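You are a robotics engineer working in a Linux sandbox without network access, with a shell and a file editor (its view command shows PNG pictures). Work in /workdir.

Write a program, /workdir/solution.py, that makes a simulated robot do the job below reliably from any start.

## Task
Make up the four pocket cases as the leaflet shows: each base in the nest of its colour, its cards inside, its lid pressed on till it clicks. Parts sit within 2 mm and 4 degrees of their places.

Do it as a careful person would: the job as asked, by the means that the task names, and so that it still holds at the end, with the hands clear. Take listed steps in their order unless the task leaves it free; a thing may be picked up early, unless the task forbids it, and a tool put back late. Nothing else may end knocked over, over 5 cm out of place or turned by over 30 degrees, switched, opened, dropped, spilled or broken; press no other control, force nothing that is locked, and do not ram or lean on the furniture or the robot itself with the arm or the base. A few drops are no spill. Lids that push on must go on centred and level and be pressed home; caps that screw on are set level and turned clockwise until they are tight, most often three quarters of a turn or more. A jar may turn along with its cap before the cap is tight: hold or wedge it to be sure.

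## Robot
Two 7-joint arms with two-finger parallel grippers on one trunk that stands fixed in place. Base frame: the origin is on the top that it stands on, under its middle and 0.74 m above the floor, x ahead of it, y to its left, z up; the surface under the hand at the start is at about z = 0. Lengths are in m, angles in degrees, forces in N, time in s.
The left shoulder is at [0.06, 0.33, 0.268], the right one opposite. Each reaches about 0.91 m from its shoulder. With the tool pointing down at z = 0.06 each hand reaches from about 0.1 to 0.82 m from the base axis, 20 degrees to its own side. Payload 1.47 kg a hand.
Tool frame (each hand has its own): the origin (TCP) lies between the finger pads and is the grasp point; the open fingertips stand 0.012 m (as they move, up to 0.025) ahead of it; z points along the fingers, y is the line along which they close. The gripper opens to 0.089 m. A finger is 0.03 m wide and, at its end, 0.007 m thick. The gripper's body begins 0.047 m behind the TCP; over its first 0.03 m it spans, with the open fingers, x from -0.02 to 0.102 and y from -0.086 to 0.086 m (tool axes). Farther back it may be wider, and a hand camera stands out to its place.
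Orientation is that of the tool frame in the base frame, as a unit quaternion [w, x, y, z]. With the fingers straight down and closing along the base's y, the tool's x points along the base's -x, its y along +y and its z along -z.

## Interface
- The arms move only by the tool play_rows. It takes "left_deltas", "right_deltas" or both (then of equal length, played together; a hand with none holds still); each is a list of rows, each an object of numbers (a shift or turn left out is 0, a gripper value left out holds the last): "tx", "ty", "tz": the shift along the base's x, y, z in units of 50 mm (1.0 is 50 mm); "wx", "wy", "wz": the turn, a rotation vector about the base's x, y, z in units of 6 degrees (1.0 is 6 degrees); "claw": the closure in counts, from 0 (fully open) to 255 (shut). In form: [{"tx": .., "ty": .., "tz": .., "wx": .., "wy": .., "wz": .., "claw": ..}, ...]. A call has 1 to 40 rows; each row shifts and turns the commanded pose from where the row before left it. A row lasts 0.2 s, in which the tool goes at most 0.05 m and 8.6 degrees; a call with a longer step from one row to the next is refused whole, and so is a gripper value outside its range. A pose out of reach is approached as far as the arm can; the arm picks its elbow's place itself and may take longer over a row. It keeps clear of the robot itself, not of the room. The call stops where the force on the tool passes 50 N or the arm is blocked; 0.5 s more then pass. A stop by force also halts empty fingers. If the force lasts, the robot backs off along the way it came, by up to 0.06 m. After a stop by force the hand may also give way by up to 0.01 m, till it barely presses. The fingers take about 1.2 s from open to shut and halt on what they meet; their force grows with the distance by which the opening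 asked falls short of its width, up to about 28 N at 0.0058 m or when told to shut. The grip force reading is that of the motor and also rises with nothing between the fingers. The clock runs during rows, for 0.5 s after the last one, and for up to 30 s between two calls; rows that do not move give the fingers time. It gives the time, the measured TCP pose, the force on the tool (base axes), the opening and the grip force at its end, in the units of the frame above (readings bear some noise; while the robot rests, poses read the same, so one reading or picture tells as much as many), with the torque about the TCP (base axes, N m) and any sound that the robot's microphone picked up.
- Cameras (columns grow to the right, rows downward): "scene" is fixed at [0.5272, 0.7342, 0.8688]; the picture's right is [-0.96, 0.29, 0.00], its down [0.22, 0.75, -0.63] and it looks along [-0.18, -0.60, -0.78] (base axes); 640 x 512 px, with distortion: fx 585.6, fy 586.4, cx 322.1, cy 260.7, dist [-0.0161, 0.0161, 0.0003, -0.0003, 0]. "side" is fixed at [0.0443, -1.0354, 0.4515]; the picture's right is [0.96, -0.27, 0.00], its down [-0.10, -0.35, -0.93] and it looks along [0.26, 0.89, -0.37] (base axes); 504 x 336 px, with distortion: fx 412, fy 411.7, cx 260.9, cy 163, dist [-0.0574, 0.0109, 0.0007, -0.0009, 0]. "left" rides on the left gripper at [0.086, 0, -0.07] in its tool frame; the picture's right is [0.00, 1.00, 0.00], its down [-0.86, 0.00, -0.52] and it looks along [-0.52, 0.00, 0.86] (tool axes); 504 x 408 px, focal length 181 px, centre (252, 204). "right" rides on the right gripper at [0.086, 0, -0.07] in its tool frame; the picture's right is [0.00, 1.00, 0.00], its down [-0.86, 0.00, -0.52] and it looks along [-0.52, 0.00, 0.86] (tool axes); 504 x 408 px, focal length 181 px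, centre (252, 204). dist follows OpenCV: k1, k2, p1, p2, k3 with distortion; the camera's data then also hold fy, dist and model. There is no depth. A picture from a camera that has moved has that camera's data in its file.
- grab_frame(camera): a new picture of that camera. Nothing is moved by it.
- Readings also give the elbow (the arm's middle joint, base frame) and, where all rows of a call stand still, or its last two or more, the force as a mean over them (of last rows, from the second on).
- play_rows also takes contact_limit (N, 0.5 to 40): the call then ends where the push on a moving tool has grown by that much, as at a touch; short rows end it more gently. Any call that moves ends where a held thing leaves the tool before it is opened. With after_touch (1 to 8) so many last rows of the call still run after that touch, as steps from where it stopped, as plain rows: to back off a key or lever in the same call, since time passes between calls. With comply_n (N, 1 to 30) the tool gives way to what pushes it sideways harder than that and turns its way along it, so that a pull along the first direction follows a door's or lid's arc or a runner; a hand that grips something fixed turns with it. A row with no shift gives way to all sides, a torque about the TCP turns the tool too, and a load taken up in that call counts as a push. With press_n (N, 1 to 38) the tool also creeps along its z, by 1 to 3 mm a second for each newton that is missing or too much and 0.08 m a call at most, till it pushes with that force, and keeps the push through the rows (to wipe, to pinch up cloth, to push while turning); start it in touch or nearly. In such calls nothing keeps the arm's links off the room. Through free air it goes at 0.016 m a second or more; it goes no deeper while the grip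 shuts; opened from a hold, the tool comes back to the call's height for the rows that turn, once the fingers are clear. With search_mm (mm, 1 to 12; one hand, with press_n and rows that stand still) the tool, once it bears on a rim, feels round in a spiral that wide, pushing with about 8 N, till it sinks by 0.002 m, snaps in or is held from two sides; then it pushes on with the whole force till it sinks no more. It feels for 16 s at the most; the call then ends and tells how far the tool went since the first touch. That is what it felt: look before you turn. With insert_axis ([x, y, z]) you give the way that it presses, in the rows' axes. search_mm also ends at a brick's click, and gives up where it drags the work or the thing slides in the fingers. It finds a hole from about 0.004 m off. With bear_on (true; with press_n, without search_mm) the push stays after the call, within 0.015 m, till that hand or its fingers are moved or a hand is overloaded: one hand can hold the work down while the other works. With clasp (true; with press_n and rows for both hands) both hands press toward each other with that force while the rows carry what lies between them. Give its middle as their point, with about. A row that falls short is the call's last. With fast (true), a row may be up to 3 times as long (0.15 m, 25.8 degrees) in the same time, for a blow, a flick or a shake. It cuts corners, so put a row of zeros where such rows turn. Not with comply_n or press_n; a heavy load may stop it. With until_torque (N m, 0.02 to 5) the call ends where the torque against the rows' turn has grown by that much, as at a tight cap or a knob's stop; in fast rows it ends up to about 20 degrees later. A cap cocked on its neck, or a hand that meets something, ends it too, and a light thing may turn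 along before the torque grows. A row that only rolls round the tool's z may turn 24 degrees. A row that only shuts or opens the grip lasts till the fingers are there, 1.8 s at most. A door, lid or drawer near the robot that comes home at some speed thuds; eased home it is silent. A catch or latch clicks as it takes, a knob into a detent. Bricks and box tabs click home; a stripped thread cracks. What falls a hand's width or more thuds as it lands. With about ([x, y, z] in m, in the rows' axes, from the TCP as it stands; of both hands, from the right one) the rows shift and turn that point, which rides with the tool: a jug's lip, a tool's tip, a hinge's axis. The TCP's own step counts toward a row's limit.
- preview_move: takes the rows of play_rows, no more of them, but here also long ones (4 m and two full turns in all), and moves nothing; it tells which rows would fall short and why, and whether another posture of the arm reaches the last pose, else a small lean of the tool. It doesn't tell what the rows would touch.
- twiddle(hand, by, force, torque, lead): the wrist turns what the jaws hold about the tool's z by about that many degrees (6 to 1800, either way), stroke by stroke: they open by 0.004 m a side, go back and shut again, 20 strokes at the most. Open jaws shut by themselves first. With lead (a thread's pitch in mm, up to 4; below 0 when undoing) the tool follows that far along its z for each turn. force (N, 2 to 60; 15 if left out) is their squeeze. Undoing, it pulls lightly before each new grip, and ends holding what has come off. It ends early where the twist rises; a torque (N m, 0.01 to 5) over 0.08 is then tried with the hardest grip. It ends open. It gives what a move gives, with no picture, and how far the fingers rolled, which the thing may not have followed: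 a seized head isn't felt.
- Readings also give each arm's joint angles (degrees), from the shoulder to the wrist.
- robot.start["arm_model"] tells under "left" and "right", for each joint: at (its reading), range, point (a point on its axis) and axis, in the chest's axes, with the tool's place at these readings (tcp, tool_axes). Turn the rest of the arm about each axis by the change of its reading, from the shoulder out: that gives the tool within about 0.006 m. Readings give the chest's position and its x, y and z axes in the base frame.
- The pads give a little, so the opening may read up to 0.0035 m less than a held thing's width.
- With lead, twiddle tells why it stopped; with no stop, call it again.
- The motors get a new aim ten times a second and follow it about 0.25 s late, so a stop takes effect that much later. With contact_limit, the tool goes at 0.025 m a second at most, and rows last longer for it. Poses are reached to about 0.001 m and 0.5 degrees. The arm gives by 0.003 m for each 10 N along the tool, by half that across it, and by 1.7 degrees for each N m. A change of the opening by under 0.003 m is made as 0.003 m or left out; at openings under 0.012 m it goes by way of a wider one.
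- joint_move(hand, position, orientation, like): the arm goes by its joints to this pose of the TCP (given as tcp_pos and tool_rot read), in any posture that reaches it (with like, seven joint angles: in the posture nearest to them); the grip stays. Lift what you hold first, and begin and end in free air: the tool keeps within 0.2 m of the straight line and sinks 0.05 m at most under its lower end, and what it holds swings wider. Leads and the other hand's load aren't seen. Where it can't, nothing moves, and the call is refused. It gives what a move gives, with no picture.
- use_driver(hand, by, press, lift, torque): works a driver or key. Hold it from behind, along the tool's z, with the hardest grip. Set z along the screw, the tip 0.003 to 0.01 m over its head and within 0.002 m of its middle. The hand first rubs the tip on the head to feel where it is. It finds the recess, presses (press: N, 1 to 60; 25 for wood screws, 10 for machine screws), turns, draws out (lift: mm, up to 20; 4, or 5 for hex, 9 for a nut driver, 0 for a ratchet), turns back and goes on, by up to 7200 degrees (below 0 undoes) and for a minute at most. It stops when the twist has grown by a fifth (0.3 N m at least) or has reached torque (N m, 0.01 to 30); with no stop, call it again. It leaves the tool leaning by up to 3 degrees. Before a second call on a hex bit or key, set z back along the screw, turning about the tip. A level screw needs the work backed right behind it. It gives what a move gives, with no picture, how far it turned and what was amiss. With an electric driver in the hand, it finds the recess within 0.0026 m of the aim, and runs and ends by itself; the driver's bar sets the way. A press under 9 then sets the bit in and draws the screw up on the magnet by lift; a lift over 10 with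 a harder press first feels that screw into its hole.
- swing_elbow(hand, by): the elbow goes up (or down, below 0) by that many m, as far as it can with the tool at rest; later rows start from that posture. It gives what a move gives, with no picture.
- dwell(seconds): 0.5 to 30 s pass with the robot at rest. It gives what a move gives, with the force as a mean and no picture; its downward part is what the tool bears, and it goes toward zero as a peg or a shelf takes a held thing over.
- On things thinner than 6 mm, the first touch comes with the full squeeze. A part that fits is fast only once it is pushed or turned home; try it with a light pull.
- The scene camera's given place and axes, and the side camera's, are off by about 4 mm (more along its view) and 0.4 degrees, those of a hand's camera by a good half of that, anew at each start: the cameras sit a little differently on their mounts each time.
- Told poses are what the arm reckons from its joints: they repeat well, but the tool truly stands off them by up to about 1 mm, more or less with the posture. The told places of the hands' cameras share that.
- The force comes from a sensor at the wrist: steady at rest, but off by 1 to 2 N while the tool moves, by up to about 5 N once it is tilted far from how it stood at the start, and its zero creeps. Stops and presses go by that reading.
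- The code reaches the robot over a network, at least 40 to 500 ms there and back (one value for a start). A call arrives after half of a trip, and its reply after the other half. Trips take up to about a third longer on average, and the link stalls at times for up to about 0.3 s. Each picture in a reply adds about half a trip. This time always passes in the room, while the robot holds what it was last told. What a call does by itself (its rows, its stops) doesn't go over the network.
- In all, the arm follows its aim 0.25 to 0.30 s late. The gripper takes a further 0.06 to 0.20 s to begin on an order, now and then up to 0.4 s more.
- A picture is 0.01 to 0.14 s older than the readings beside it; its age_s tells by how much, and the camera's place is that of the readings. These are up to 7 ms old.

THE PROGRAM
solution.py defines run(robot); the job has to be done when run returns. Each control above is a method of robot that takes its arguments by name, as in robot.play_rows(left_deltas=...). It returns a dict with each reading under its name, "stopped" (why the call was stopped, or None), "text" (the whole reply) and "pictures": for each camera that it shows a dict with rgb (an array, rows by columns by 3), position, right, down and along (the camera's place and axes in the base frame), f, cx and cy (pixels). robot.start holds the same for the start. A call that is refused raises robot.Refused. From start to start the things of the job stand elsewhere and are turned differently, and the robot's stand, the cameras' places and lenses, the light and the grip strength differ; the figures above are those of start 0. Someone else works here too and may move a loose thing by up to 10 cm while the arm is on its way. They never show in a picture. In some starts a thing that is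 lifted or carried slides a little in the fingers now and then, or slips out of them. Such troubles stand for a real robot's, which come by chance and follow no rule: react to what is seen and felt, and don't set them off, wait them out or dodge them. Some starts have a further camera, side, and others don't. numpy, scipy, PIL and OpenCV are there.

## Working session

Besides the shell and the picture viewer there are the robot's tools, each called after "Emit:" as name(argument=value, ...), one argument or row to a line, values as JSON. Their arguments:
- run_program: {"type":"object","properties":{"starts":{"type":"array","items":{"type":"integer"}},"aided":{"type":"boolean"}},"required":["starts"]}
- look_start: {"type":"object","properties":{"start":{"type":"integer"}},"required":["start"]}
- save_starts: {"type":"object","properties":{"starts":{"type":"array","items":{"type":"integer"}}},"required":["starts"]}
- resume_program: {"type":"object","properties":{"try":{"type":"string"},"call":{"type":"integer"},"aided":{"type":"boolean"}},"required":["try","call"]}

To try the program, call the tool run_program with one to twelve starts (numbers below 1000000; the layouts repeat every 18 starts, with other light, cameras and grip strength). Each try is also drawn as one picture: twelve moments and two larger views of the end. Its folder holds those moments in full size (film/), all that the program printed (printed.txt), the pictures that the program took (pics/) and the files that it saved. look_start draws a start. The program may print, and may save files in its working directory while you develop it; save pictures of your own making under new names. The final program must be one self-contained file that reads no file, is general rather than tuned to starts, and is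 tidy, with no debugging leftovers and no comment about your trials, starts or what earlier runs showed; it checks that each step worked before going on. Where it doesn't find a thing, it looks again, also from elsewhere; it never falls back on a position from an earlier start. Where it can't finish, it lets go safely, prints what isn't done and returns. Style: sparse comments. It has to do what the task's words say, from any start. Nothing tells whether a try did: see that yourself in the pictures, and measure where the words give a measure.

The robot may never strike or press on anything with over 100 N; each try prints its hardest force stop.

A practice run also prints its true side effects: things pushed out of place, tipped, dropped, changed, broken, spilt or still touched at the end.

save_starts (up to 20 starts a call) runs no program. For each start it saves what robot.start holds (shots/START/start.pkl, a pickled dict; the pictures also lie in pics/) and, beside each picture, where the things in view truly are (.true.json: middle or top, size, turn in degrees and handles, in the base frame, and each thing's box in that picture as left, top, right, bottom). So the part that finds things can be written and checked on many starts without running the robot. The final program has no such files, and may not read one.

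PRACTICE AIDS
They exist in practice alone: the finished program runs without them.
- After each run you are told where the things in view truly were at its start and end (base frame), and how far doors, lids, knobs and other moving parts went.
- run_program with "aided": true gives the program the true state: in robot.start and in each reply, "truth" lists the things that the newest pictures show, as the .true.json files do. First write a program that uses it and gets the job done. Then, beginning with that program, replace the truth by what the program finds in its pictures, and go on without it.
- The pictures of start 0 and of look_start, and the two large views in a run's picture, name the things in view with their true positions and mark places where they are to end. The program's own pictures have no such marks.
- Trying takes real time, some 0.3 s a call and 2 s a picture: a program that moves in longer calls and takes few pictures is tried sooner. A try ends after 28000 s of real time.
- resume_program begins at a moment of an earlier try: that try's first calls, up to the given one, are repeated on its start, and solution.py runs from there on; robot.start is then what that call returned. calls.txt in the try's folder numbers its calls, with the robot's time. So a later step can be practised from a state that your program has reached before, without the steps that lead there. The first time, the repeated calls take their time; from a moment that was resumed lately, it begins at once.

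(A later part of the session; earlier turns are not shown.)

```bash
cd /workdir; wc -l src/*.py; cat src/a_head.py; cat src/e_job.py
```

```text
  122 src/a_head.py
  420 src/b_vision.py
  277 src/c_arm.py
  147 src/d_bench.py
  602 src/e_job.py
   32 src/z_dev.py
 1600 total
"""Makes up four pocket cases: bases into their nests, card packs into the bases, lids pressed on."""
import itertools
from collections import namedtuple

import cv2
import numpy as np
from scipy.ndimage import gaussian_filter1d
from scipy.optimize import least_squares
from scipy.spatial import ConvexHull
from scipy.spatial.transform import Rotation

MM = 0.001
DEG = np.pi / 180

(OTHER, HIDDEN, TABLE, BOARD, BAND, RED, BLUE, GREEN, BLACK, WHITE, YELLOW, PINK, TEAL) = range(13)
COLOUR_NAMES = {RED: "red", BLUE: "blue", GREEN: "green", BLACK: "black",
                WHITE: "white", YELLOW: "yellow", PINK: "pink", TEAL: "teal"}

# The leaflet's order. The jig's x points to the leaflet, as does the banded end of each pack.
CARDS = {RED: WHITE, BLUE: YELLOW, GREEN: PINK, BLACK: TEAL}
NESTS = {RED: (0.062, 0.052), BLUE: (0.062, -0.052), GREEN: (-0.062, 0.052), BLACK: (-0.062, -0.052)}
JIG_SIZE = (0.248, 0.216, 0.014)
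NEST_FLOOR = 0.010
DOT_RADIUS = 0.0198
STRIPE_SIZE = (0.080, 0.012)
STRIPE_Y = 0.0951
BAND_X = (0.019, 0.035)
LEAFLET_WIDTH, LEAFLET_SLANT, LEAFLET_LEAN = 0.42, 0.306, 30

# profile: (inset, height) up the side, and likewise the edges that show within the outline on a near
# and a far side; grip: width in the fingers; tip: height of the fingertips above the foot;
# entry and seat: height of the foot where the part meets its place and where it is home; proud: by how much
# it may stand above that when it has been let down.
Shape = namedtuple("Shape", "name size profile near_edges far_edges grip tip entry seat proud")
BASE = Shape("base", (0.0984, 0.0585, 0.017), ((0.0002, 0), (0.0002, 0.005), (0.0019, 0.0163)),
             ((0.0018, 0.0166), (0.0039, 0.017)), ((0.004, 0.0055),), grip=0.055, tip=0.0075, entry=0.014, seat=0.010, proud=0.0013)
PACK = Shape("card pack", (0.090, 0.050, 0.022), ((0, 0), (0, 0.022)),
             ((0, 0.022),), (), grip=0.050, tip=0.0145, entry=0.027, seat=0.0145, proud=0.0015)
LID = Shape("lid", (0.0983, 0.0584, 0.025), ((0.0003, 0), (0, 0.023), (0.0026, 0.025)),
            ((0.0008, 0.0225),), (), grip=0.059, tip=0.008, entry=0.027, seat=0.015, proud=0.003)

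# A hand's frame has its origin at the TCP, z up the wrist and x away from the camera.
HAND_TO_TOOL = np.diag([-1.0, 1.0, -1.0, 1.0])
CAMERA_PLACE = np.array([-0.0858, 0.0, 0.07])
CAMERA_TILT = 31.2
FULL_OPENING = 0.0888
SHOULDERS = {"left": np.array([0.06, 0.33]), "right": np.array([0.06, -0.33])}
SHOULDER_HEIGHT = 0.268
WRIST = 0.247
STRIDE, TURN_STRIDE = 0.045, 8
LOOK_HEIGHT = 0.045


# ---------------------------------------------------------------- geometry

def frame(x=0.0, y=0.0, z=0.0, yaw=0.0, pitch=0.0, roll=0.0):
    pose = np.eye(4)
    pose[:3, :3] = Rotation.from_euler("ZYX", [yaw, pitch, roll], degrees=True).as_matrix()
    pose[:3, 3] = x, y, z
    return pose


def from_vector(vector):
    """Poses from rows of shift and rotation vector."""
    vector = np.asarray(vector, float)
    pose = np.zeros(vector.shape[:-1] + (4, 4))
    pose[..., :3, :3] = Rotation.from_rotvec(vector[..., 3:]).as_matrix()
    pose[..., :3, 3] = vector[..., :3]
    pose[..., 3, 3] = 1
    return pose


def to_vector(pose):
    return np.r_[pose[:3, 3], Rotation.from_matrix(pose[:3, :3]).as_rotvec()]


def relative(origin, pose):
    return np.linalg.inv(origin) @ pose


def transform(pose, points):
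    return points @ np.swapaxes(pose[..., :3, :3], -1, -2) + pose[..., None, :3, 3]


def heading(pose):
    return np.degrees(np.arctan2(-pose[0, 1], pose[1, 1]))


def tilt(pose):
    return np.degrees(np.arccos(np.clip(pose[2, 2], -1, 1)))


def apart(one, other):
    return np.linalg.norm(one[:2, 3] - other[:2, 3])


def wrap(angle, period=360):
    return (angle + period / 2) % period - period / 2


def grid(xs, ys, zs):
    return np.array(list(itertools.product(xs, ys, zs)), float)


def corners(size):
    return grid((-size[0] / 2, size[0] / 2), (-size[1] / 2, size[1] / 2), (0, size[2]))


def circle(radius, z, count):
    angles = np.linspace(0, 2 * np.pi, count, endpoint=False)
    return np.c_[radius * np.cos(angles), radius * np.sin(angles), np.full(count, z)]


def slack(x, y, z, roll, pitch, yaw):
    """How far a pose may be off along and about its own axes, from mm and degrees."""
    return np.array([x * MM, y * MM, z * MM, roll * DEG, pitch * DEG, yaw * DEG])


def fingertip(opening):
    """How far the fingertips stand ahead of the TCP; the fingers swing on an arc."""
    return np.sqrt(0.055 ** 2 - (0.0355 - (FULL_OPENING - opening) / 2) ** 2) - 0.030


# ---------------------------------------------------------------- the job

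Grip = namedtuple("Grip", "cost plain pose held width")
Way = namedtuple("Way", "cost arm grip opening turn", defaults=(None,))


def grips(shape):
    """Ways to take a part: the hand's pose on it, its pose in the shut hand, and the width to straddle."""
    found = []
    for flip, shift, twist, (lean, rise) in itertools.product(
            (0, 180), (0, -11, 11, -22, 22, -33, 33), (0, -10, 10, -20, 20),
            ((0, 0), (-15, 0), (15, 0), (30, 0), (45, 0), (0, 3.5), (0, 8), (0, 12))):
        lowest = (shape.tip if lean == 0 or shape is BASE else 0.004) + rise * MM
        tip = lowest + 0.015 * abs(np.sin(lean * DEG))
        pose, square = (frame(shift * MM, 0, tip, yaw, lean) @ frame(z=fingertip(shape.grip))
                        for yaw in (flip + twist, flip))
        width = shape.size[1] / np.cos(twist * DEG) + 0.03 * abs(np.tan(twist * DEG))
        cost = (shift / 11) ** 2 + abs(lean) / 5 + abs(twist) / 2 + 30 * rise * MM / shape.size[2] / 4
        if lowest < shape.size[2] - 0.0035:
            found.append(Grip(cost, lean == twist == rise == 0 and abs(shift) < 12, pose, np.linalg.inv(square), width))
    return found


def has_room(hand, opening, boxes, gap):
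    points = transform(hand, hand_points(opening))
    tall = [box for box in boxes if box.size[2] > 0.06]
    return clearance(points, boxes) > gap and clearance(points, tall) > gap + 0.004


def colour_of(shape, case):
    return CARDS[case] if shape is PACK else case


ORDER = (BASE, PACK, LID)
GRIPS = {shape: grips(shape) for shape in ORDER}
PROBES = np.vstack([[(0, 0, 0)], circle(1.2 * MM, 0, 6)[[0, 3, 1, 4, 2, 5]], circle(2.4 * MM, 0, 8)])


class Job:
    def __init__(self, robot):
        self.robot = robot
        self.arms = [Arm(robot, side) for side in SHOULDERS]
        self.bench = None
        self.active = None
        self.shut = set()
        self.doubt = None  # shape, colour and rough place of a part that needs a closer look
        self.places, self.awkward, self.missed = {}, [], []
        self.caution = dict.fromkeys(self.arms, 0)

    # ------------------------------------------------------------ getting about

    def park(self, arm):
        """Swings the arm aside, far enough out that its elbow doesn't lean toward the other arm."""
        twist = np.clip(arm.stance(arm.aim)[3], 30, 330)
        rests = arm.poses([(arm.outward * bearing, distance, 0.15, twist, 0, 0)
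                           for bearing in (78, 55, 35, 15, -5) for distance in (0.42, 0.35, 0.28)])
        gaps = clearance(transform(rests, arm.points()), self.bench.tall())
        arm.travel(rests[np.argmax(np.minimum(gaps, 0.04))], self.bench.in_the_way())

    def use(self, arm):
        """Gives the arm the bench to itself."""
        if arm is not self.active:
            self.park(self.other(arm))
            self.active = arm

    def other(self, arm):
        return self.arms[1 - self.arms.index(arm)]

    def go(self, arm, pose, opening=None):
        """Travels there if the arm can, and tells whether it did."""
        self.use(arm)
        path = arm.route(arm.aim, pose, arm.points(), self.bench.in_the_way())
        if path is None or not arm.allows(path):
            return False
        try:
            arm.travel(pose, self.bench.in_the_way(), opening)
        except FellShort:
            return False
        return True

    # ------------------------------------------------------------ looking

    def look(self, arm, view=None):
        view = view or arm.view()
        other = self.other(arm)
        covers = [transform(other.pose, other.points())]
        if arm.load:
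            covers.append(transform(view.hand @ arm.load.pose, corners(arm.load.shape.size)))
        self.bench.observe(view, covers)
        return view

    def find_bench(self):
        views = [arm.view(self.robot.start) for arm in self.arms]
        lookouts = [(arm, twist) for twist in (120, 240, 60, 300) for arm in self.arms]
        while True:
            jig = find_jig(views)
            leaflet = None if jig is None else find_leaflet(views, jig)
            if leaflet is not None:
                break
            if not lookouts:
                raise Trouble("the jig and the leaflet weren't found")
            arm, twist = lookouts.pop(0)
            arm.travel(arm.poses([(-15 * arm.outward, 0.25, 0.36, twist, 0, 0)])[0], ROBOT_BOXES)
            views.append(arm.view())
        self.bench = Bench(jig, leaflet)
        for arm, view in zip(self.arms, views):
            arm.jig = jig
            self.look(arm, view)

    def calibrate(self, arm):
        """Looks at the jig from several sides, to learn how the camera sits on the hand."""
        way = self.bench.jig[:2, 3] - arm.shoulder
        bearing, distance = np.degrees(np.arctan2(way[1], way[0])), min(np.linalg.norm(way), 0.58)
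        twists = [65, 180, 295, 240, 120]
        if arm.stance(arm.aim)[3] > 180:
            twists = [360 - twist for twist in twists]
        for twist in twists:
            pose = arm.poses([(bearing, distance, 0.16, twist, 0, 0)])[0] @ frame(-0.015)
            if len(arm.sightings) < 3 and self.go(arm, pose, FULL_OPENING):
                view = arm.view()
                fit = fit_jig(view, arm.jig)
                if fit.support > 0.5:
                    arm.sightings.append((view.told, relative(view.camera, fit.pose), fit.information))
                    arm.jig, arm.mount = calibrate(arm.sightings, arm.jig, arm.mount)
                    view.camera = view.told @ from_vector(arm.mount)
                say("calib", arm.side, round(fit.support, 2), brief(arm.jig), (arm.mount / slack(1, 1, 1, 1, 1, 1)).round(1))  #D
                self.look(arm, view)
        if len(arm.sightings) < 2:
            raise Trouble(f"the {arm.side} camera couldn't get a view of the jig")

    def trip(self, arm, pose):
        """Roughly how much trouble it is for the arm to get there."""
        return np.abs(arm.stance(pose) - arm.stance(arm.aim)) @ (1 / 150, 2, 0, 1 / 200, 0, 0) + (arm is not self.active)

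    def inspect(self, place, count):
        """Close views of a place on the bench, from sides that differ, and the arms that took them."""
        tall, takers, views = self.bench.tall(), [], []
        poses = np.array([frame(*place, z, yaw) @ frame(x, y) for z in (0.12, 0.2) for yaw in range(0, 360, 30)
                          for x, y in ((-0.02, 0.08), (-0.02, -0.08), (-0.03, 0), (0.07, 0))])
        sights = np.linspace(transform(poses, CAMERA_PLACE[None])[:, 0], (*place, 0.03), 8, axis=1)
        clear = (clearance(transform(poses, hand_points(FULL_OPENING)), tall) > 0.02) & (clearance(sights, tall) > 0)
        lookouts = [(arm, pose, sight[0]) for arm in self.arms for pose, sight in zip(poses[clear], sights[clear])
                    if arm.strain(pose) < np.inf]

        def cost(index):
            arm, pose, eye = lookouts[index]
            sameness = sum(max(0.14 - np.linalg.norm((eye - view.camera[:3, 3])[:2]), 0) for view in views)
            return 2 * self.trip(arm, pose) + arm.strain(pose) / 2 + 20 * pose[2, 3] + 50 * sameness

        for _ in range(count + 8):
            if lookouts and len(views) < count:
                arm, pose, _ = lookouts.pop(min(range(len(lookouts)), key=cost))
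                if self.go(arm, pose, FULL_OPENING):
                    views.append(arm.view())
                    takers.append(arm)
        return takers, views

    def track_down(self, shape, colour, place):
        """Looks closely for a part round that place; it may lie askew on the jig or on other parts."""
        bench = self.bench
        takers, views = self.inspect(place, 3)
        bench.forget(colour, place)
        spots = grid(*(np.arange(-0.14, 0.141, 0.01) + middle for middle in place), [0.025])
        alike = [thing.box for thing in bench.things if thing.colour == colour and thing.weight > 1]
        spots = spots[clearance(spots[:, None] * (1, 1, 0), alike + bench.tall()) > 0.005]
        pose = find_stray(views, spots, shape, colour) if len(views) > 1 else None
        if pose is not None:
            bench.forget(colour, pose[:2, 3])
            foot = transform(pose, part_points(shape)) * (1, 1, 0)
            if clearance(foot, bench.around()) < 0.001 or pose[2, 3] > 0.004 or tilt(pose) > 9:
                bench.note(shape, colour, pose, stray=True)
        for arm, view in zip(takers, views):
            self.look(arm, view)

    def search(self, found, centre):
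        """Looks over the table, from the centre outward, until found() or nothing is left to see."""
        bench = self.bench
        stances = [(bearing, distance, 0.24, twist, 0, 0) for bearing in range(-100, 101, 25)
                   for distance in (0.28, 0.42, 0.55) for twist in range(45, 316, 45)]
        lookouts = []
        for arm in self.arms:
            poses = arm.poses(stances)
            poses = poses[(clearance(transform(poses, arm.points()), bench.tall()) > 0.03)
                          & (poses[:, 1, 3] * arm.outward > -0.1)]
            x, y, _ = np.moveaxis(transform(np.linalg.inv(poses), bench.ground), -1, 0)
            in_view = (x > -0.12) & (x < 0.22) & (np.abs(y) < 0.26 + 0.4 * x) & ((x < 0.07) | (np.abs(y) > 0.2))
            lookouts += zip(itertools.repeat(arm), poses, in_view)
        likely = np.exp(-np.linalg.norm(bench.ground[:, :2] - centre, axis=1) / 0.2)

        def worth(index):
            arm, pose, in_view = lookouts[index]
            return np.sum(likely[in_view & bench.unseen]) / (1.5 + self.trip(arm, pose))

        for _ in range(24):
            if found() or not lookouts:
                break
            best = max(range(len(lookouts)), key=worth)
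            if worth(best) == 0:
                break
            arm, pose, in_view = lookouts.pop(best)
            if self.go(arm, pose):
                self.look(arm)
                likely[in_view] *= 0.3
                say("lookout", arm.side, arm.stance(pose)[:4].round(2), len(bench.things))  #D

    def locate(self, shape, colour):
        bench = self.bench
        last = self.places.get((shape, colour), bench.jig[:2, 3])
        for afresh in (False, True):
            if bench.find(shape, colour) is None:
< truncated lines 342-452 >
...n is not None or looks > 1)):
                hand = pose @ way.grip.pose
                if (self.is_over(way.arm, hand) and has_room(hand, way.opening, self.bench.around(thing), 0.0012)
                        and (way.arm.strain(hand) < 1 or way.arm.allows(hand[None]))):
                    return thing, way, hand
            way = self.plan(thing, shape, case)
            if way is None:
                if thing.weight > 2:
                    self.drag(thing, shape)
                raise Trouble("neither hand can take it as it lies")
            say("plan", way.arm.side, brief(pose), "grip", brief(way.grip.pose, 1000), round(way.opening, 3), "turn", way.turn, "ev %.1f w %.1f" % (thing.lid_evidence, thing.weight), way.arm.stance(pose @ way.grip.pose)[[0, 1, 3]].round(2))  #D
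            way.arm.travel(raised(pose @ way.grip.pose, LOOK_HEIGHT), self.bench.in_the_way(), way.opening)
            view = self.look(way.arm)
        raise Trouble("it couldn't be approached")

    def drag(self, thing, shape):
        """Slides a part that is hemmed in to where it can be taken, with the shut fingers pressed on it."""
        pose, boxes = thing.fits[shape].pose, self.bench.around(thing)
        outline = transform(pose, part_points(shape))
        least = min(clearance(outline, boxes), 0.003) - 0.003
        plain = [grip for grip in GRIPS[shape] if grip.plain]
        height = 0.0045 if shape is BASE else shape.size[2]
        options = []
        for shift in np.vstack([circle(length, 0, 16) for length in (0.025, 0.05, 0.08, 0.12)]):
            swept = outline + np.linspace(0, shift, 9)[:, None]
            gaps = clearance(swept, boxes)
            if gaps.min() > least and self.bench.on_table(swept[-1]):
                ease = min((way.cost for way in self.takes(frame(*shift) @ pose, plain, boxes)), default=30)
                options.append((ease + 30 * np.linalg.norm(shift) - 200 * min(gaps[-1], 0.03), shift))
        hands = [frame(*transform(pose, np.array([(along, 0, height)]))[0], heading(pose) + yaw, lean)
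                 @ frame(z=fingertip(0) + 0.015 * np.tan(lean * DEG))
                 for lean in (0, 25) for along in (0, -0.022, 0.022) for yaw in (0, 180, 90, 270)]
        tries = ((arm, hand, frame(*shift) @ hand) for _, shift in sorted(options, key=lambda option: option[0])[:4]
                 for hand in hands for arm in self.arms)
        tries = ((arm, *ends) for arm, *ends in tries
                 if all(arm.strain(end) < 6 and has_room(end, 0, boxes, 0.002) for end in ends))
        for arm, start, end in itertools.islice(tries, 8):
            if self.go(arm, raised(start, LOOK_HEIGHT), 0) and arm.allows(np.array([start, end])):
                arm.set_opening(0)
                arm.move(raised(start, 0.01))
                arm.lower(start[2, 3] - 0.01, 3, 0.003)
                arm.play(arm.rows_along([end @ relative(start, arm.aim)], 0.008) + [{}], press_n=6)
                arm.aim = arm.pose
                say("  dragged", brief(start), brief(end), brief(arm.pose))  #D
                self.bench.things.remove(thing)
                self.doubt = shape, thing.colour, (end @ relative(start, pose))[:2, 3]
                arm.rise(LOOK_HEIGHT)
                return

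    def grasp(self, arm, hand, opening, top):
        """Goes down round a part whose top is at that height, and shuts the fingers."""
        arm.move(raised(hand, top + 0.004 - transform(hand, hand_points(opening))[:, 2].min()), opening)
        if abs(arm.opening - opening) > 0.003:
            arm.set_opening(opening)
        if arm.lower(hand[2, 3], 4, 0.004):
            raise Trouble("the fingers met something")
        if arm.pose[2, 3] > hand[2, 3] + 0.002:
            arm.aim = arm.pose
            raise FellShort("the arm didn't get down to it")
        arm.set_opening(0)
        for _ in range(2):
            if arm.pose[2, 3] > hand[2, 3] + 0.002:  # the fingers rode up its sides as it turned
                say("  rode up", arm.opening, brief(relative(hand, arm.pose), 1000))  #D
                arm.set_opening(arm.opening + 0.008)
                arm.set_opening(0)
        if arm.opening < 0.045:
            raise Trouble("the fingers didn't shut on it")

    def take(self, shape, colour, case):
        """Takes the part up, and tells the turn with which it goes to its seat: None if it has to be taken anew."""
        thing, (_, arm, grip, opening, turn), hand = self.approach(shape, colour, case)
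        try:
            self.grasp(arm, hand, opening, box_corners(thing.box)[:, 2].max())
            if turn is not None and shape is BASE and abs(arm.opening - LID.grip) < 0.0015:
                thing.lid_evidence, self.doubt = max(thing.lid_evidence, 0) + 30, None
                raise Trouble("it is as wide as a lid")
        except Trouble:
            self.missed.append(hand)
            self.release(arm, 0.012 if arm.opening > 0.045 else opening)
            raise
        arm.load = Load(shape, colour, grip.held, arm.opening, hand)
        self.bench.things.remove(thing)
        self.doubt = None
        if turn is None or abs(arm.opening - shape.grip) > 0.002:
            self.awkward.append(thing.pose)
            return None
        view = arm.view()
        expected = view.hand @ grip.held
        expected = frame(*expected[:2, 3], 0, heading(expected))
        fit = fit_part([view], expected, shape, colour, slack(1.5, 0.5, 0.3, 0.1, 0.1, 0.5))
        arm.load = arm.load._replace(pose=relative(view.hand, fit.pose), view=view, support=fit.support)
        say("  in hand %.4f" % arm.opening, brief(relative(grip.held, arm.load.pose), 1000), "sup %.2f sc %.2f" % (fit.support, fit.score))  #D
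        return turn

    def release(self, arm, widen=0.012):
        """Opens the fingers a little and draws the hand straight up."""
        arm.load = None
        arm.set_opening(min(arm.opening + widen, FULL_OPENING))
        arm.rise(LOOK_HEIGHT)
        arm.straighten()

    def set_down(self, arm, case):
        """Puts the load on clear table, or else back where it was taken."""
        load, droop = arm.load, 0.015
        spots = (itertools.islice(self.free_spots(arm, load, arm.pose @ load.pose, self.bench.around(), *aim), 4)
                 for aim in ((case, 1.5), (case, 3), (case, 6), ()))
        for spot in itertools.chain(itertools.chain.from_iterable(spots), [load.origin]):
            if not (spot is load.origin and self.is_over(arm, spot) or self.go(arm, raised(spot, LOOK_HEIGHT))):
                continue
            self.look(arm)
            points = transform(spot, arm.points(load.shape.grip + 0.012))
            if spot is not load.origin and clearance(points, self.bench.around()) < 0.004:
                continue
            arm.lower(spot[2, 3] - 0.008, 3, 0.003)
            say("  set down", brief(arm.pose @ load.pose))  #D
            if arm.pose[2, 3] < spot[2, 3] + droop:
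                self.bench.note(load.shape, load.colour, spot @ load.pose, tilt(spot @ load.pose) > 1)
                self.release(arm)
                self.look(arm)
                return
            droop = arm.pose[2, 3] - spot[2, 3] + 0.003  # as early a touch elsewhere means that it hangs askew
            arm.move(raised(spot, LOOK_HEIGHT))
        raise Trouble("there is no clear place to put it down")

    def line_up(self, arm, case, turn):
        """The hand's pose that seats the load, from one picture of both the load and the jig.
        The load has to show there just as it did when it was taken."""
        load, shape, view = arm.load, arm.load.shape, arm.view()
        load.view.camera = view.camera
        pose = fit_part([load.view, view], view.hand @ load.pose, shape, load.colour,
                        slack(2, 0.3, 0.3, 0.1, 0.2, 0.3), 200).pose
        supports = [fit_edges([seen], pose, lambda eye: part_edges(shape, eye), slack(0.2, 0.2, 0.2, 0.1, 0.1, 0.1),
                              (1.25, 1)).support for seen in (load.view, view)]
        covers = [transform(pose, corners(shape.size)), *map(box_corners, self.bench.case_boxes())]
        jig = fit_edges([view], arm.jig, jig_edges, slack(1.5, 1.5, 0.7, 0.15, 0.15, 0.3), (3, 2, 1.5), covers).pose
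        say("  hover jig", brief(relative(arm.jig, jig), 1000), "part", brief(relative(view.hand @ load.pose, pose), 1000), np.round(supports, 2))  #D
        if min(supports) < min(0.6 * max(load.support, *supports), 0.5):
            raise Trouble("it has shifted in the fingers")
        arm.load = load._replace(pose=relative(view.hand, pose))
        seat = frame(*jig[:2, 3], 0, heading(jig)) @ relative(arm.jig, self.seat(arm, shape, case, turn))
        return seat @ np.linalg.inv(arm.load.pose)

    def put_in(self, arm, case, turn):
        shape = arm.load.shape
        seated = self.seat(arm, shape, case, turn) @ np.linalg.inv(arm.load.pose)
        arm.travel(self.hover(shape, seated), self.bench.in_the_way())
        seated = self.line_up(arm, case, turn)
        if JITTER: seated = frame(*np.random.default_rng(len(LOG)).normal(size=2) * JITTER) @ seated  #D
        hover = self.hover(shape, seated)
        arm.move(hover)
        lift = []
        for offset in PROBES:
            above = [raised(seated @ frame(*offset), pose[2, 3] - seated[2, 3]) for pose in lift]
            arm.lower(seated[2, 3] - 0.003, 3.5, 0.002, lift + above)
            say("  down", (offset * 1000).round(1)[:2], brief(relative(seated, arm.pose), 1000))  #D
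            if arm.pose[2, 3] < seated[2, 3] + shape.proud:
                break
            lift = [raised(arm.aim, max(hover[2, 3] - 0.01 - arm.aim[2, 3], 0.002))]
        else:
            arm.move(raised(lift[0], 0.01))
            raise Jammed("it didn't go in")
        self.bench.cases[case].append(shape)
        self.bench.lids[case] = relative(arm.jig, arm.pose @ arm.load.pose)
        arm.clicks = 0
        self.release(arm)
        self.look(arm)

    def press(self, arm, case):
        """Presses on the lid's top with the shut fingers till it clicks."""
        lid = arm.jig @ self.bench.lids[case]
        yaw = heading(lid) + 180 * (abs(wrap(heading(lid) - heading(arm.aim))) > 90)
        for along, force in ((0, 32), (0, 38), (0.022, 32), (-0.022, 32)):
            if arm.clicks:
                break
            top = frame(*lid[:2, 3], LID.seat + LID.size[2] + fingertip(0), yaw) @ frame(along)
            if arm.opening > 0.005:
                arm.set_opening(0)
            arm.move(raised(top, 0.008))
            arm.lower(top[2, 3] - 0.02, force, 0.002)
            say("  pressed", brief(relative(top, arm.pose), 1000), arm.clicks)  #D
            arm.move(raised(top, 0.025))
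        if arm.clicks:
            self.shut.add(case)
        return case in self.shut

    def recover(self, case=None):
        """Empties the hand, and takes a closer look at a part that has given trouble."""
        arm, load = self.active, self.active.load
        if arm.holds():
            self.set_down(arm, case)
        elif load:
            way_back = (load.origin - arm.pose)[:2, 3]
            place = (arm.pose @ load.pose)[:2, 3] + way_back * 0.05 / max(np.linalg.norm(way_back), 0.1)
            self.doubt, self.places[load.shape, load.colour] = (load.shape, load.colour, place), place
            self.release(arm)
        if self.doubt:
            self.track_down(*self.doubt)
            self.doubt = None

    def add(self, case):
        """Puts the case's next part in, and tells whether that worked. Where a part keeps jamming, the one
        under it is put in anew."""
        parts, jams = self.bench.cases[case], 0
        wanted = min(len(parts) + 1, len(ORDER))
        self.caution, self.missed = dict.fromkeys(self.arms, 0), []
        for _ in range(12):
            shape = ORDER[min(len(parts), wanted - 1)]
            say("==", shape.name, COLOUR_NAMES[case])  #D
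            try:
                self.recover(case)
                if jams == 2 and parts:
                    jams, shape = 0, parts.pop()
                    self.doubt = shape, colour_of(shape, case), self.seat(self.active, shape, case, 0)[:2, 3]
                elif len(parts) < wanted:
                    turn = self.take(shape, colour_of(shape, case), case)
                    if turn is not None:
                        self.put_in(self.active, case, turn)
                if len(parts) == wanted:
                    return shape is not LID or self.press(self.active, case)
            except Trouble as trouble:
                print(f"{COLOUR_NAMES[colour_of(shape, case)]} {shape.name}: {trouble}")
                jams += isinstance(trouble, Jammed)
                self.caution[self.active] += 0.02 * isinstance(trouble, FellShort)
                if isinstance(trouble, NotFound):
                    break
        self.let_go()
        return False

    def let_go(self):
        """Empties the hand: on clear table if it can, or else on whatever is under it."""
        for _ in range(2):
            try:
                return self.recover()
            except Trouble as trouble:
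                print(f"While letting go: {trouble}")
        if self.active.holds():
            self.active.lower(0.02, 3, 0.003)
            self.release(self.active)

    def perform(self):
        self.find_bench()
        for arm in self.arms:
            arm.straighten()
            self.calibrate(arm)
        self.search(self.bench.all_found, self.bench.jig[:2, 3])
        say("things", [(COLOUR_NAMES[t.colour], t.shape.name[0], round(t.weight, 1)) for t in self.bench.things])  #D
        failures = dict.fromkeys(NESTS, 0)

        def rank(case):
            stage = min(len(self.bench.cases[case]), len(ORDER) - 1)
            thing = self.bench.find(ORDER[stage], colour_of(ORDER[stage], case))
            return failures[case], stage, np.linalg.norm(thing.pose[:2, 3] - self.active.shoulder) if thing else np.inf

        while waiting := [case for case in NESTS if case not in self.shut and failures[case] < 2]:
            case = min(waiting, key=rank)
            failures[case] += not self.add(case)

    def finish(self):
        if self.bench and self.active:
            self.let_go()
            self.park(self.active)

    def report(self):
        for case in NESTS:
            inside = self.bench.cases[case] if self.bench else []
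            missing = [shape.name for shape in ORDER if shape not in inside]
            state = "is made up" if case in self.shut else "has its lid on, but no click was heard"
            print(f"The {COLOUR_NAMES[case]} case {'still lacks its ' + ', '.join(missing) if missing else state}.")


def run(robot):
    robot = Logged(robot)  #D
    job = Job(robot)
    for step in (job.perform, job.finish):
        try:
            step()
        except Trouble as trouble:
            print(f"Stopped: {trouble}")
        except Exception: robot.save(); raise  #D
    robot.save()  #D
    job.report()
```

```bash
cd /workdir; cat src/c_arm.py
```

```text
# ---------------------------------------------------------------- arms

class Trouble(Exception):
    """A step didn't work, and may be tried again."""


class FellShort(Trouble):
    """An arm couldn't get to a pose."""


class NotFound(Trouble):
    """A thing isn't to be seen anywhere."""


class Jammed(Trouble):
    """A part won't go into its place."""


Box = namedtuple("Box", "pose size radius", defaults=(0,))
Load = namedtuple("Load", "shape colour pose width origin view support", defaults=(0, None, None, 0))

ROBOT_BOXES = [Box(frame(*shoulder), (0, 0, height), radius) for shoulder in SHOULDERS.values()
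               for height, radius in ((0.33, 0.048), (0.012, 0.064))]
ROBOT_BOXES += [Box(frame(), (0, 0, 0.05), 0.048), Box(frame(-0.03), (0.17, 0.05, 0.12), 0.008),
                Box(frame(-0.1), (0.16, 0, 0.6), 0.025)]


def clearance(points, boxes):
    """The least gap between the points and the boxes, which reach down to the table and have round corners."""
    least = np.full(points.shape[:-2], np.inf)
    for pose, size, radius in boxes:
        local = transform(np.linalg.inv(pose), points)
        beyond = np.abs(local[..., :2]) - np.array(size[:2]) / 2
        beside = np.linalg.norm(np.maximum(beyond, 0), axis=-1) + np.minimum(beyond.max(axis=-1), 0) - radius
        least = np.minimum(least, np.maximum(beside, local[..., 2] - size[2]).min(axis=-1))
    return least


def hand_points(opening):
    """Points on the surface of fingers, gripper, camera and wrist."""
    inner, tip = opening / 2, -fingertip(opening)
    fingers = [grid(np.linspace(-0.015, 0.015, 4), (-inner - out, inner + out), [tip + up])
               for out, up in ((0, 0), (0.007, 0), (0.011, 0.015), (0.017, 0.035), (0.034, 0.05))]
    wrist = [circle(0.05, z, 10) for z in (0.15, 0.2, 0.25)]
    body = [grid((-0.03, 0.03), np.linspace(-0.07, 0.07, 5), (0.047, 0.1)),
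            grid((-0.015, 0.015), (-0.086, 0.086), (0.047, 0.075)),
            grid((-0.07, -0.105), (-0.02, 0.02), (0.055, 0.095)), grid([0.062], (-0.02, 0.02), (0.07, 0.12))]
    return np.vstack(fingers + wrist + body)


def part_points(shape):
    outline = np.vstack(rectangle(0, 0, *shape.size[:2], 0, (5, 3)))[:, :3]
    return np.vstack([outline, corners(shape.size)])


def raised(pose, height):
    return frame(z=height) @ pose


def steps_between(poses):
    """The shifts and turns that lead from each pose to the next, in the base's axes."""
    turns = Rotation.from_matrix(poses[1:, :3, :3] @ np.swapaxes(poses[:-1, :3, :3], 1, 2))
    return np.diff(poses[:, :3, 3], axis=0), turns.as_rotvec(degrees=True)


def effort(shifts, turns, stride=STRIDE):
    """How many rows each step needs."""
    return np.maximum(np.linalg.norm(shifts, axis=1) / stride, np.linalg.norm(turns, axis=1) / TURN_STRIDE)


def as_row(shift, turn):
    return dict(zip(("tx", "ty", "tz", "wx", "wy", "wz"), np.r_[shift / 0.05, turn / 6].tolist()))


def claw(opening):
    return int(np.clip(round(255 * (1 - opening / FULL_OPENING)), 0, 255))


class Arm:
    """One arm with its gripper and camera. A stance gives a pose as seen from the shoulder: the wrist's
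    bearing and distance, the TCP's height, and the hand's twist from that bearing, pitch and roll."""

    def __init__(self, robot, side):
        self.robot, self.side, self.shoulder = robot, side, SHOULDERS[side]
        self.outward = np.sign(self.shoulder[1])
        self.mount, self.table, self.jig, self.sightings = np.zeros(6), None, None, []
        self.load, self.clicks = None, 0
        self.read(robot.start)
        self.aim = self.pose

    def read(self, reply):
        self.pose = frame(*reply[f"{self.side}_tcp_pos"])
        self.pose[:3, :3] = Rotation.from_quat(np.roll(reply[f"{self.side}_tool_rot"], -1)).as_matrix()
        self.pose = self.pose @ HAND_TO_TOOL
        self.opening = reply[f"{self.side}_opening"]
        self.joints = reply[f"{self.side}_joint angles"]
        self.clicks += "snap" in str(reply.get("heard"))

    def view(self, reply=None):
        reply = reply or self.robot.grab_frame(camera=self.side)
        view = View(reply["pictures"][self.side], self.pose, self.opening, self.mount, self.table)
        self.table = view.table
        return view

    def stance(self, pose):
        wrist = pose[:2, 3] + WRIST * pose[:2, 2] - self.shoulder
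        bearing = np.degrees(np.arctan2(wrist[1], wrist[0]))
        yaw, pitch, roll = Rotation.from_matrix(pose[:3, :3]).as_euler("ZYX", degrees=True)
        twist = (yaw - bearing) % 360
        if pose is self.aim:
            by_joint = 180 + self.outward * self.joints[6]
            twist = by_joint + wrap(twist - by_joint)
        return np.array([bearing, np.linalg.norm(wrist), pose[2, 3], twist, pitch, roll])

    def poses(self, stances):
        bearing, distance, z, twist, pitch, roll = np.array(stances, float).T
        poses = np.tile(np.eye(4), (len(z), 1, 1))
        poses[:, :3, :3] = Rotation.from_euler("ZYX", np.c_[bearing + twist, pitch, roll], degrees=True).as_matrix()
        wrists = self.shoulder + distance[:, None] * np.c_[np.cos(bearing * DEG), np.sin(bearing * DEG)]
        poses[:, :3, 3] = np.c_[wrists - WRIST * poses[:, :2, 2], z]
        return poses

    def across(self, poses):
        """How far the wrist is from the other arm's shoulder."""
        return np.linalg.norm(poses[..., :2, 3] + WRIST * poses[..., :2, 2] - self.shoulder * (1, -1), axis=-1)

    def strain(self, pose, caution=0):
        """How awkward the pose is for this arm; infinite if it is out of reach, or within caution of that."""
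        bearing, distance, z, twist = self.stance(pose)[:4]
        reach = np.hypot(distance, z + WRIST * pose[2, 2] - SHOULDER_HEIGHT)
        across = self.across(pose)
        if min(0.69 - reach, distance - 0.182, across - 0.14) < caution or abs(twist - 180) > 166 or abs(bearing) > 135:
            return np.inf
        cramp = (max(0.26 - distance, 0) / 0.03) ** 2 + (max(0.26 - across, 0) / 0.036) ** 2
        return cramp + max(reach - 0.56, 0) * 25 + max(abs(twist - 180) - 145, 0) / 8

    def points(self, opening=None, load=None):
        points, load = hand_points(self.opening if opening is None else opening), load or self.load
        return np.vstack([points, transform(load.pose, part_points(load.shape))]) if load else points

    def sweep(self, start, end):
        """Poses from one stance to another, a row apart."""
        rough = self.poses(np.linspace(start, end, 13))
        count = int(np.ceil(12 * effort(*steps_between(rough)).max() * 1.02))
        return self.poses(np.linspace(start, end, max(count, 1) + 1)[1:])

    def routes(self, start, goal, points, boxes):
        """Clear ways between two poses that go round the shoulder, the lowest and most direct first.
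        Beside the other arm's shoulder the hand stays low, and comes and goes along its own arm."""
        first, last = self.stance(start), self.stance(goal)
        tall = [box for box in boxes if box.size[2] > 0.06]
        margin = min(0.012, clearance(transform(np.array([start, goal]), points), tall).min() - 0.002)
        boxes = [box if box.size[2] > 0.06 else box._replace(pose=raised(box.pose, 0.016 - margin)) for box in boxes]
        nearest = 0.26 if np.abs(first - last)[[0, 3, 4]].max() > 12 else 0
        across = self.across(np.array([start, goal]))
        berth, cramped = min(0.19, *across) - 0.003, across < 0.21
        levels = np.unique(np.maximum((0, 0.08, 0.092, 0.105, 0.14, 0.22, 0.33), min(first[2], last[2])))
        for level, distance in itertools.product(levels, (None, 0.3, 0.22, 0.42)):
            keys = np.array([first, first, last, last])
            keys[1:3, 1] = distance or np.clip(keys[1:3, 1], nearest, np.where(cramped, 0.46, 1))
            keys[1:3, 2] = np.maximum(keys[1:3, 2], level)
            keys[::3, 2] = np.maximum(keys[::3, 2], np.where(cramped, min(level, 0.08), level))
            keys = [first, *keys, last]
            legs = [self.sweep(a, b) if np.any(a != b) else np.zeros((0, 4, 4)) for a, b in zip(keys, keys[1:])]
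            middle = np.concatenate([self.poses(keys[1:2]), *legs[1:-1]])
            if self.across(middle).min() > berth and clearance(transform(middle, points), boxes).min() >= margin:
                yield np.concatenate([*legs, [goal]])

    def route(self, *wishes):
        return next(self.routes(*wishes), None)

    def allows(self, *paths):
        """Whether the robot says that the arm can follow these paths from where it is."""
        keys = [path[np.unique(np.linspace(0, len(path) - 1, 36 // len(paths)).round().astype(int))] for path in paths]
        rows = [as_row(*step) for step in zip(*steps_between(np.concatenate([[self.aim], *keys])))]
        try:
            text = self.robot.preview_move(**{f"{self.side}_deltas": rows})["text"]
        except self.robot.Refused:
            return False
        if "fall short" in text: say("  preview:", text[:230])  #D
        return "fall short" not in text

    def play(self, rows, **options):
        try:
            reply = self.robot.play_rows(**{f"{self.side}_deltas": rows}, **options)
        except self.robot.Refused as refusal:
            raise Trouble(f"the {self.side} arm refused a move: {refusal}")
        self.read(reply)
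        if reply.get("stopped") or reply.get("heard"): say("   ", self.side, str(reply.get("stopped")).replace(": the force on the tool changed by as much as was asked; the commanded pose now lies on the row's line, as far along as the tool got", " F")[:200], reply.get("heard"), self.pose[:3, 3], reply[self.side + "_ft_force"])  #D
        if self.load and not self.holds():
            self.aim = self.pose
            raise Trouble("it slipped out of the fingers")
        return reply

    def rows_along(self, path, stride=STRIDE):
        shifts, turns = steps_between(np.concatenate([[self.aim], path]))
        counts = np.ceil(effort(shifts, turns, stride) - 1e-4).astype(int)
        return [as_row(shift / count, turn / count) for shift, turn, count in zip(shifts, turns, counts)
                for _ in range(count)]

    def follow(self, path, opening=None):
        """Follows the path. Where the arm can't, it backs off a little."""
        start, rows = self.aim, self.rows_along(path) + [{}]
        if opening is not None and abs(opening - self.opening) > 0.002:
            rows[0]["claw"] = claw(opening)
        for first in range(0, len(rows), 40):
            reply = self.play(rows[first:first + 40])
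            stopped = reply.get("stopped") or "out of reach" in reply["text"] and first + 40 < len(rows)
            if stopped:
                break
        miss = to_vector(relative(path[-1], self.pose))
        if not stopped and np.linalg.norm(miss[:3]) < 0.004 and np.linalg.norm(miss[3:]) < 2 * DEG:
            self.aim = path[-1] @ from_vector(0.3 * miss)
            return
        self.aim = self.pose
        passed = np.argmin(np.linalg.norm((path - self.pose) * (0.2, 0.2, 0.2, 1), axis=(1, 2)))
        self.play(self.rows_along([*path[:passed][::-1], start][:3])[:39] + [{}])
        self.aim = self.pose
        raise FellShort(f"the {self.side} arm didn't get there")

    def straighten(self):
        """Brings the elbow back over the line from shoulder to wrist, as it drifts aside in long moves."""
        try:
            if abs(self.joints[2]) > 22:
                self.read(self.robot.swing_elbow(hand=self.side, by=0.3))
            if abs(self.joints[2]) > 22:
                bearing, _, _, twist, _, _ = self.stance(self.aim)
                like = np.array(self.joints) * (0, 1, 0, 1, 0, 1, 0)
                like[[0, 6]] = -self.outward * bearing, self.outward * (twist - 180)
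                turn = Rotation.from_matrix((self.aim @ HAND_TO_TOOL)[:3, :3]).as_quat()
                self.read(self.robot.joint_move(hand=self.side, position=self.aim[:3, 3].tolist(),
                                                orientation=np.roll(turn, 1).tolist(), like=like.tolist()))
        except self.robot.Refused:
            pass

    def move(self, pose, opening=None):
        self.follow(pose[None], opening)

    def rise(self, height):
        """Goes straight up by that much, or as far as it can."""
        goal = raised(self.aim, height)
        self.play(self.rows_along([goal]) + [{}])
        self.aim = goal if abs(self.pose[2, 3] - goal[2, 3]) < 0.004 else self.pose

    def travel(self, goal, boxes, opening=None):
        """Goes to the goal by the first clear route, or failing that by one that the robot allows."""
        for attempt in range(3):
            routes = self.routes(self.aim, goal, self.points(max(self.opening, opening or 0)), boxes)
            path = next((path for path in itertools.islice(routes, max(attempt - 1, 0), 12)
                         if attempt == 0 or self.allows(path)), None)
            if path is None:
                break
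            try:
                self.follow(path, opening)
            except FellShort:
                self.straighten()
                continue
            if not self.load:
                self.straighten()
            return
        raise FellShort(f"there is no way there for the {self.side} arm")

    def lower(self, z, force, stride, by_way_of=()):
        """Goes straight down to z or till it meets that force, and tells whether it did."""
        top = by_way_of[-1] if by_way_of else self.aim
        goal = raised(top, z - top[2, 3])
        rows = self.rows_along([*by_way_of, goal], max(stride, (top[2, 3] - z) / 30))
        touched = bool(self.play(rows + [{}], contact_limit=force).get("stopped"))
        self.aim = raised(goal, self.pose[2, 3] - z) if touched else goal
        return touched

    def set_opening(self, opening):
        self.play([{"claw": claw(opening)}])

    def holds(self):
        return self.load is not None and self.opening > min(self.load.width, self.load.shape.grip) - 0.007
```

```bash
cd /workdir; cat src/d_bench.py
```

```text
# ---------------------------------------------------------------- what lies where

class Thing:
    """A loose part, as the pictures so far have shown it. A stray doesn't lie flat on the table."""

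    def __init__(self, colour, stray=False):
        self.colour, self.stray, self.weight, self.lid_evidence = colour, stray, 0, 0
        self.fits, self.seen_in = None, None

    def update(self, fits, weight, view):
        if LID in fits:
            self.lid_evidence += weight ** 2 * (fits[LID].score - fits[BASE].score)
        if weight > min(0.5 * self.weight, 1.5):
            for shape in {BASE, LID} & set(self.fits or ()):
                if abs(wrap(heading(fits[shape].pose) - heading(self.fits[shape].pose))) > 90:
                    fits[shape] = fits[shape]._replace(pose=fits[shape].pose @ frame(yaw=180))
            self.fits, self.weight, self.seen_in = fits, weight, view

    @property
    def shape(self):
        return PACK if PACK in self.fits else LID if self.lid_evidence > 0 else BASE

    @property
    def pose(self):
        return self.fits[self.shape].pose

    @property
    def box(self):
        return Box(self.pose, LID.size if self.shape is BASE and not self.stray else self.shape.size)


def box_corners(box):
    return transform(box.pose, (corners(box.size)[:, None] + circle(box.radius, 0, 12)).reshape(-1, 3))


class Bench:
    """The jig with its cases, the leaflet, and the loose parts."""

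    def __init__(self, jig, leaflet):
        self.jig = jig
        self.cases = {colour: [] for colour in NESTS}
        self.lids = {}
        self.things = []
        self.leaflet = [Box(leaflet @ frame(pitch=LEAFLET_LEAN) @ frame(0.03), (0.06, LEAFLET_WIDTH, LEAFLET_SLANT)),
                        Box(leaflet @ frame(0.125), (0.15, LEAFLET_WIDTH, 0.07))]
        self.wall = Box(jig @ frame(relative(jig, leaflet)[0, 3] + 0.23 + 0.25), (0.5, 3, 1))
        self.table_marks = [*SHOULDERS.values(), leaflet[:2, 3]]
        spots = grid(np.arange(-0.06, 0.85, 0.03), np.arange(-0.9, 0.91, 0.03), [0.015])
        self.ground = spots[self.may_hold(spots) & (clearance(spots[:, None], self.fixed()) > 0.02)]
        self.unseen = np.ones(len(self.ground), bool)

    def may_hold(self, points):
        """Whether a loose part can lie there: before the wall, and within an arm's reach."""
        reach = np.min([np.linalg.norm(points[:, :2] - shoulder, axis=1) for shoulder in SHOULDERS.values()], axis=0)
        return (reach < 0.8) & (points[:, 0] > -0.08) & (clearance(points[:, None], [self.wall]) > 0)

    def case_boxes(self):
        return [Box(raised(self.jig @ frame(*NESTS[colour]), case[-1].seat), LID.size[:2] + case[-1].size[2:])
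                for colour, case in self.cases.items() if case]

    def stray_boxes(self):
        return [thing.box for thing in self.things if thing.stray]

    def tall(self):
        return ROBOT_BOXES + [self.wall] + [box._replace(radius=0.008) for box in self.leaflet]

    def fixed(self):
        return self.tall() + self.case_boxes() + [Box(self.jig, JIG_SIZE), Box(self.jig, (0.026, 0.27, 0.008))]

    def in_the_way(self):
        """What a travelling hand keeps clear of: a loose part may have come to lie anywhere."""
        return self.tall() + self.case_boxes() + self.stray_boxes() + [Box(frame(), (4, 4, LID.size[2]))]

    def around(self, thing=None):
        return self.fixed() + [other.box for other in self.things if other is not thing]

    def note(self, shape, colour, pose, stray=False):
        """Records a part whose place is known."""
        thing = Thing(colour, stray)
        thing.update({kind: Fit(pose, None, 1, kind is shape) for kind in shapes_of(colour)}, 10 if stray else 1.5, None)
        self.things.append(thing)

    def forget(self, colour, place):
        self.things = [thing for thing in self.things
                       if thing.colour != colour or np.linalg.norm(thing.pose[:2, 3] - place) > 0.055]

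    def wanted(self, colour):
        """The shapes of this colour that are still to be put in."""
        if colour in NESTS:
            return [shape for shape in shapes_of(colour) if shape not in self.cases[colour]]
        return [PACK for case in NESTS if CARDS[case] == colour and PACK not in self.cases[case]]

    def best(self, colour):
        things = sorted((thing for thing in self.things if thing.colour == colour), key=lambda thing: -thing.weight)
        return things[:len(self.wanted(colour))]

    def find(self, shape, colour):
        things = sorted(self.best(colour), key=lambda thing: thing.lid_evidence)
        if len(things) == len(self.wanted(colour)):
            return things[-1 if shape is LID else 0]
        return next((thing for thing in things if thing.shape is shape), None)

    def all_found(self):
        return all(len(self.best(colour)) == len(self.wanted(colour)) for colour in COLOUR_NAMES)

    def on_table(self, points):
        """Whether each set of points lies between places that are known to be table."""
        hull = ConvexHull(self.table_marks).equations
        return np.all(points[..., :2] @ hull[:, :2].T + hull[:, 2] < 0.02, axis=(-1, -2))

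    def observe(self, view, covers):
        """Takes in what the view shows of the loose parts. covers are outlines of what else is in view."""
        boxes = ROBOT_BOXES + self.leaflet + self.case_boxes() + self.stray_boxes() + [Box(self.jig, JIG_SIZE)]
        ignored = np.any([view.cover(points) for points in [*map(box_corners, boxes), *covers]], axis=0)
        hidden = ignored | view.blocked

        def visible(pose):
            return np.mean(~view.at(hidden, transform(pose, part_points(PACK) + (0, 0, 0.01)), True), axis=-1)

        def distance(points):
            return np.linalg.norm(points - view.camera[:3, 3], axis=-1)

        for colour in filter(self.wanted, COLOUR_NAMES):
            unmatched = [thing for thing in self.things if thing.colour == colour and not thing.stray]
            for fits in find_parts(view, colour, ignored):
                pose, _, support, _ = max(fits.values(), key=lambda fit: fit.score)
                place = pose[None, :3, 3]
                if not self.may_hold(place)[0] or clearance(place, self.fixed()) < 0.012 or support < 0.25:
                    continue
                thing = min(unmatched, key=lambda thing: apart(thing.pose, pose), default=None)
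                if thing is None or apart(thing.pose, pose) > 0.04:
                    thing = Thing(colour)
                    self.things.append(thing)
                else:
                    unmatched.remove(thing)
                thing.update(fits, support * visible(pose) ** 2 / distance(place[0]), view)
                if thing.seen_in is view and thing.weight > 1.5:
                    self.table_marks.append(pose[:2, 3])
            for thing in unmatched:
                if visible(thing.pose) > 0.6 and distance(thing.pose[:3, 3]) < 0.45 and (
                        distance(thing.pose[:3, 3]) < 0.25
                        or colour_match(view, thing.pose[None], thing.shape, colour)[0][0] < 0.2):
                    self.things.remove(thing)
        self.things = [thing for thing in self.things if thing in self.best(thing.colour) or thing.seen_in is view]
        spots = from_vector(np.c_[self.ground * (1, 1, 0), np.zeros((len(self.ground), 3))])
        self.unseen &= (visible(spots) < 0.9) | (distance(self.ground) > 0.55)
```

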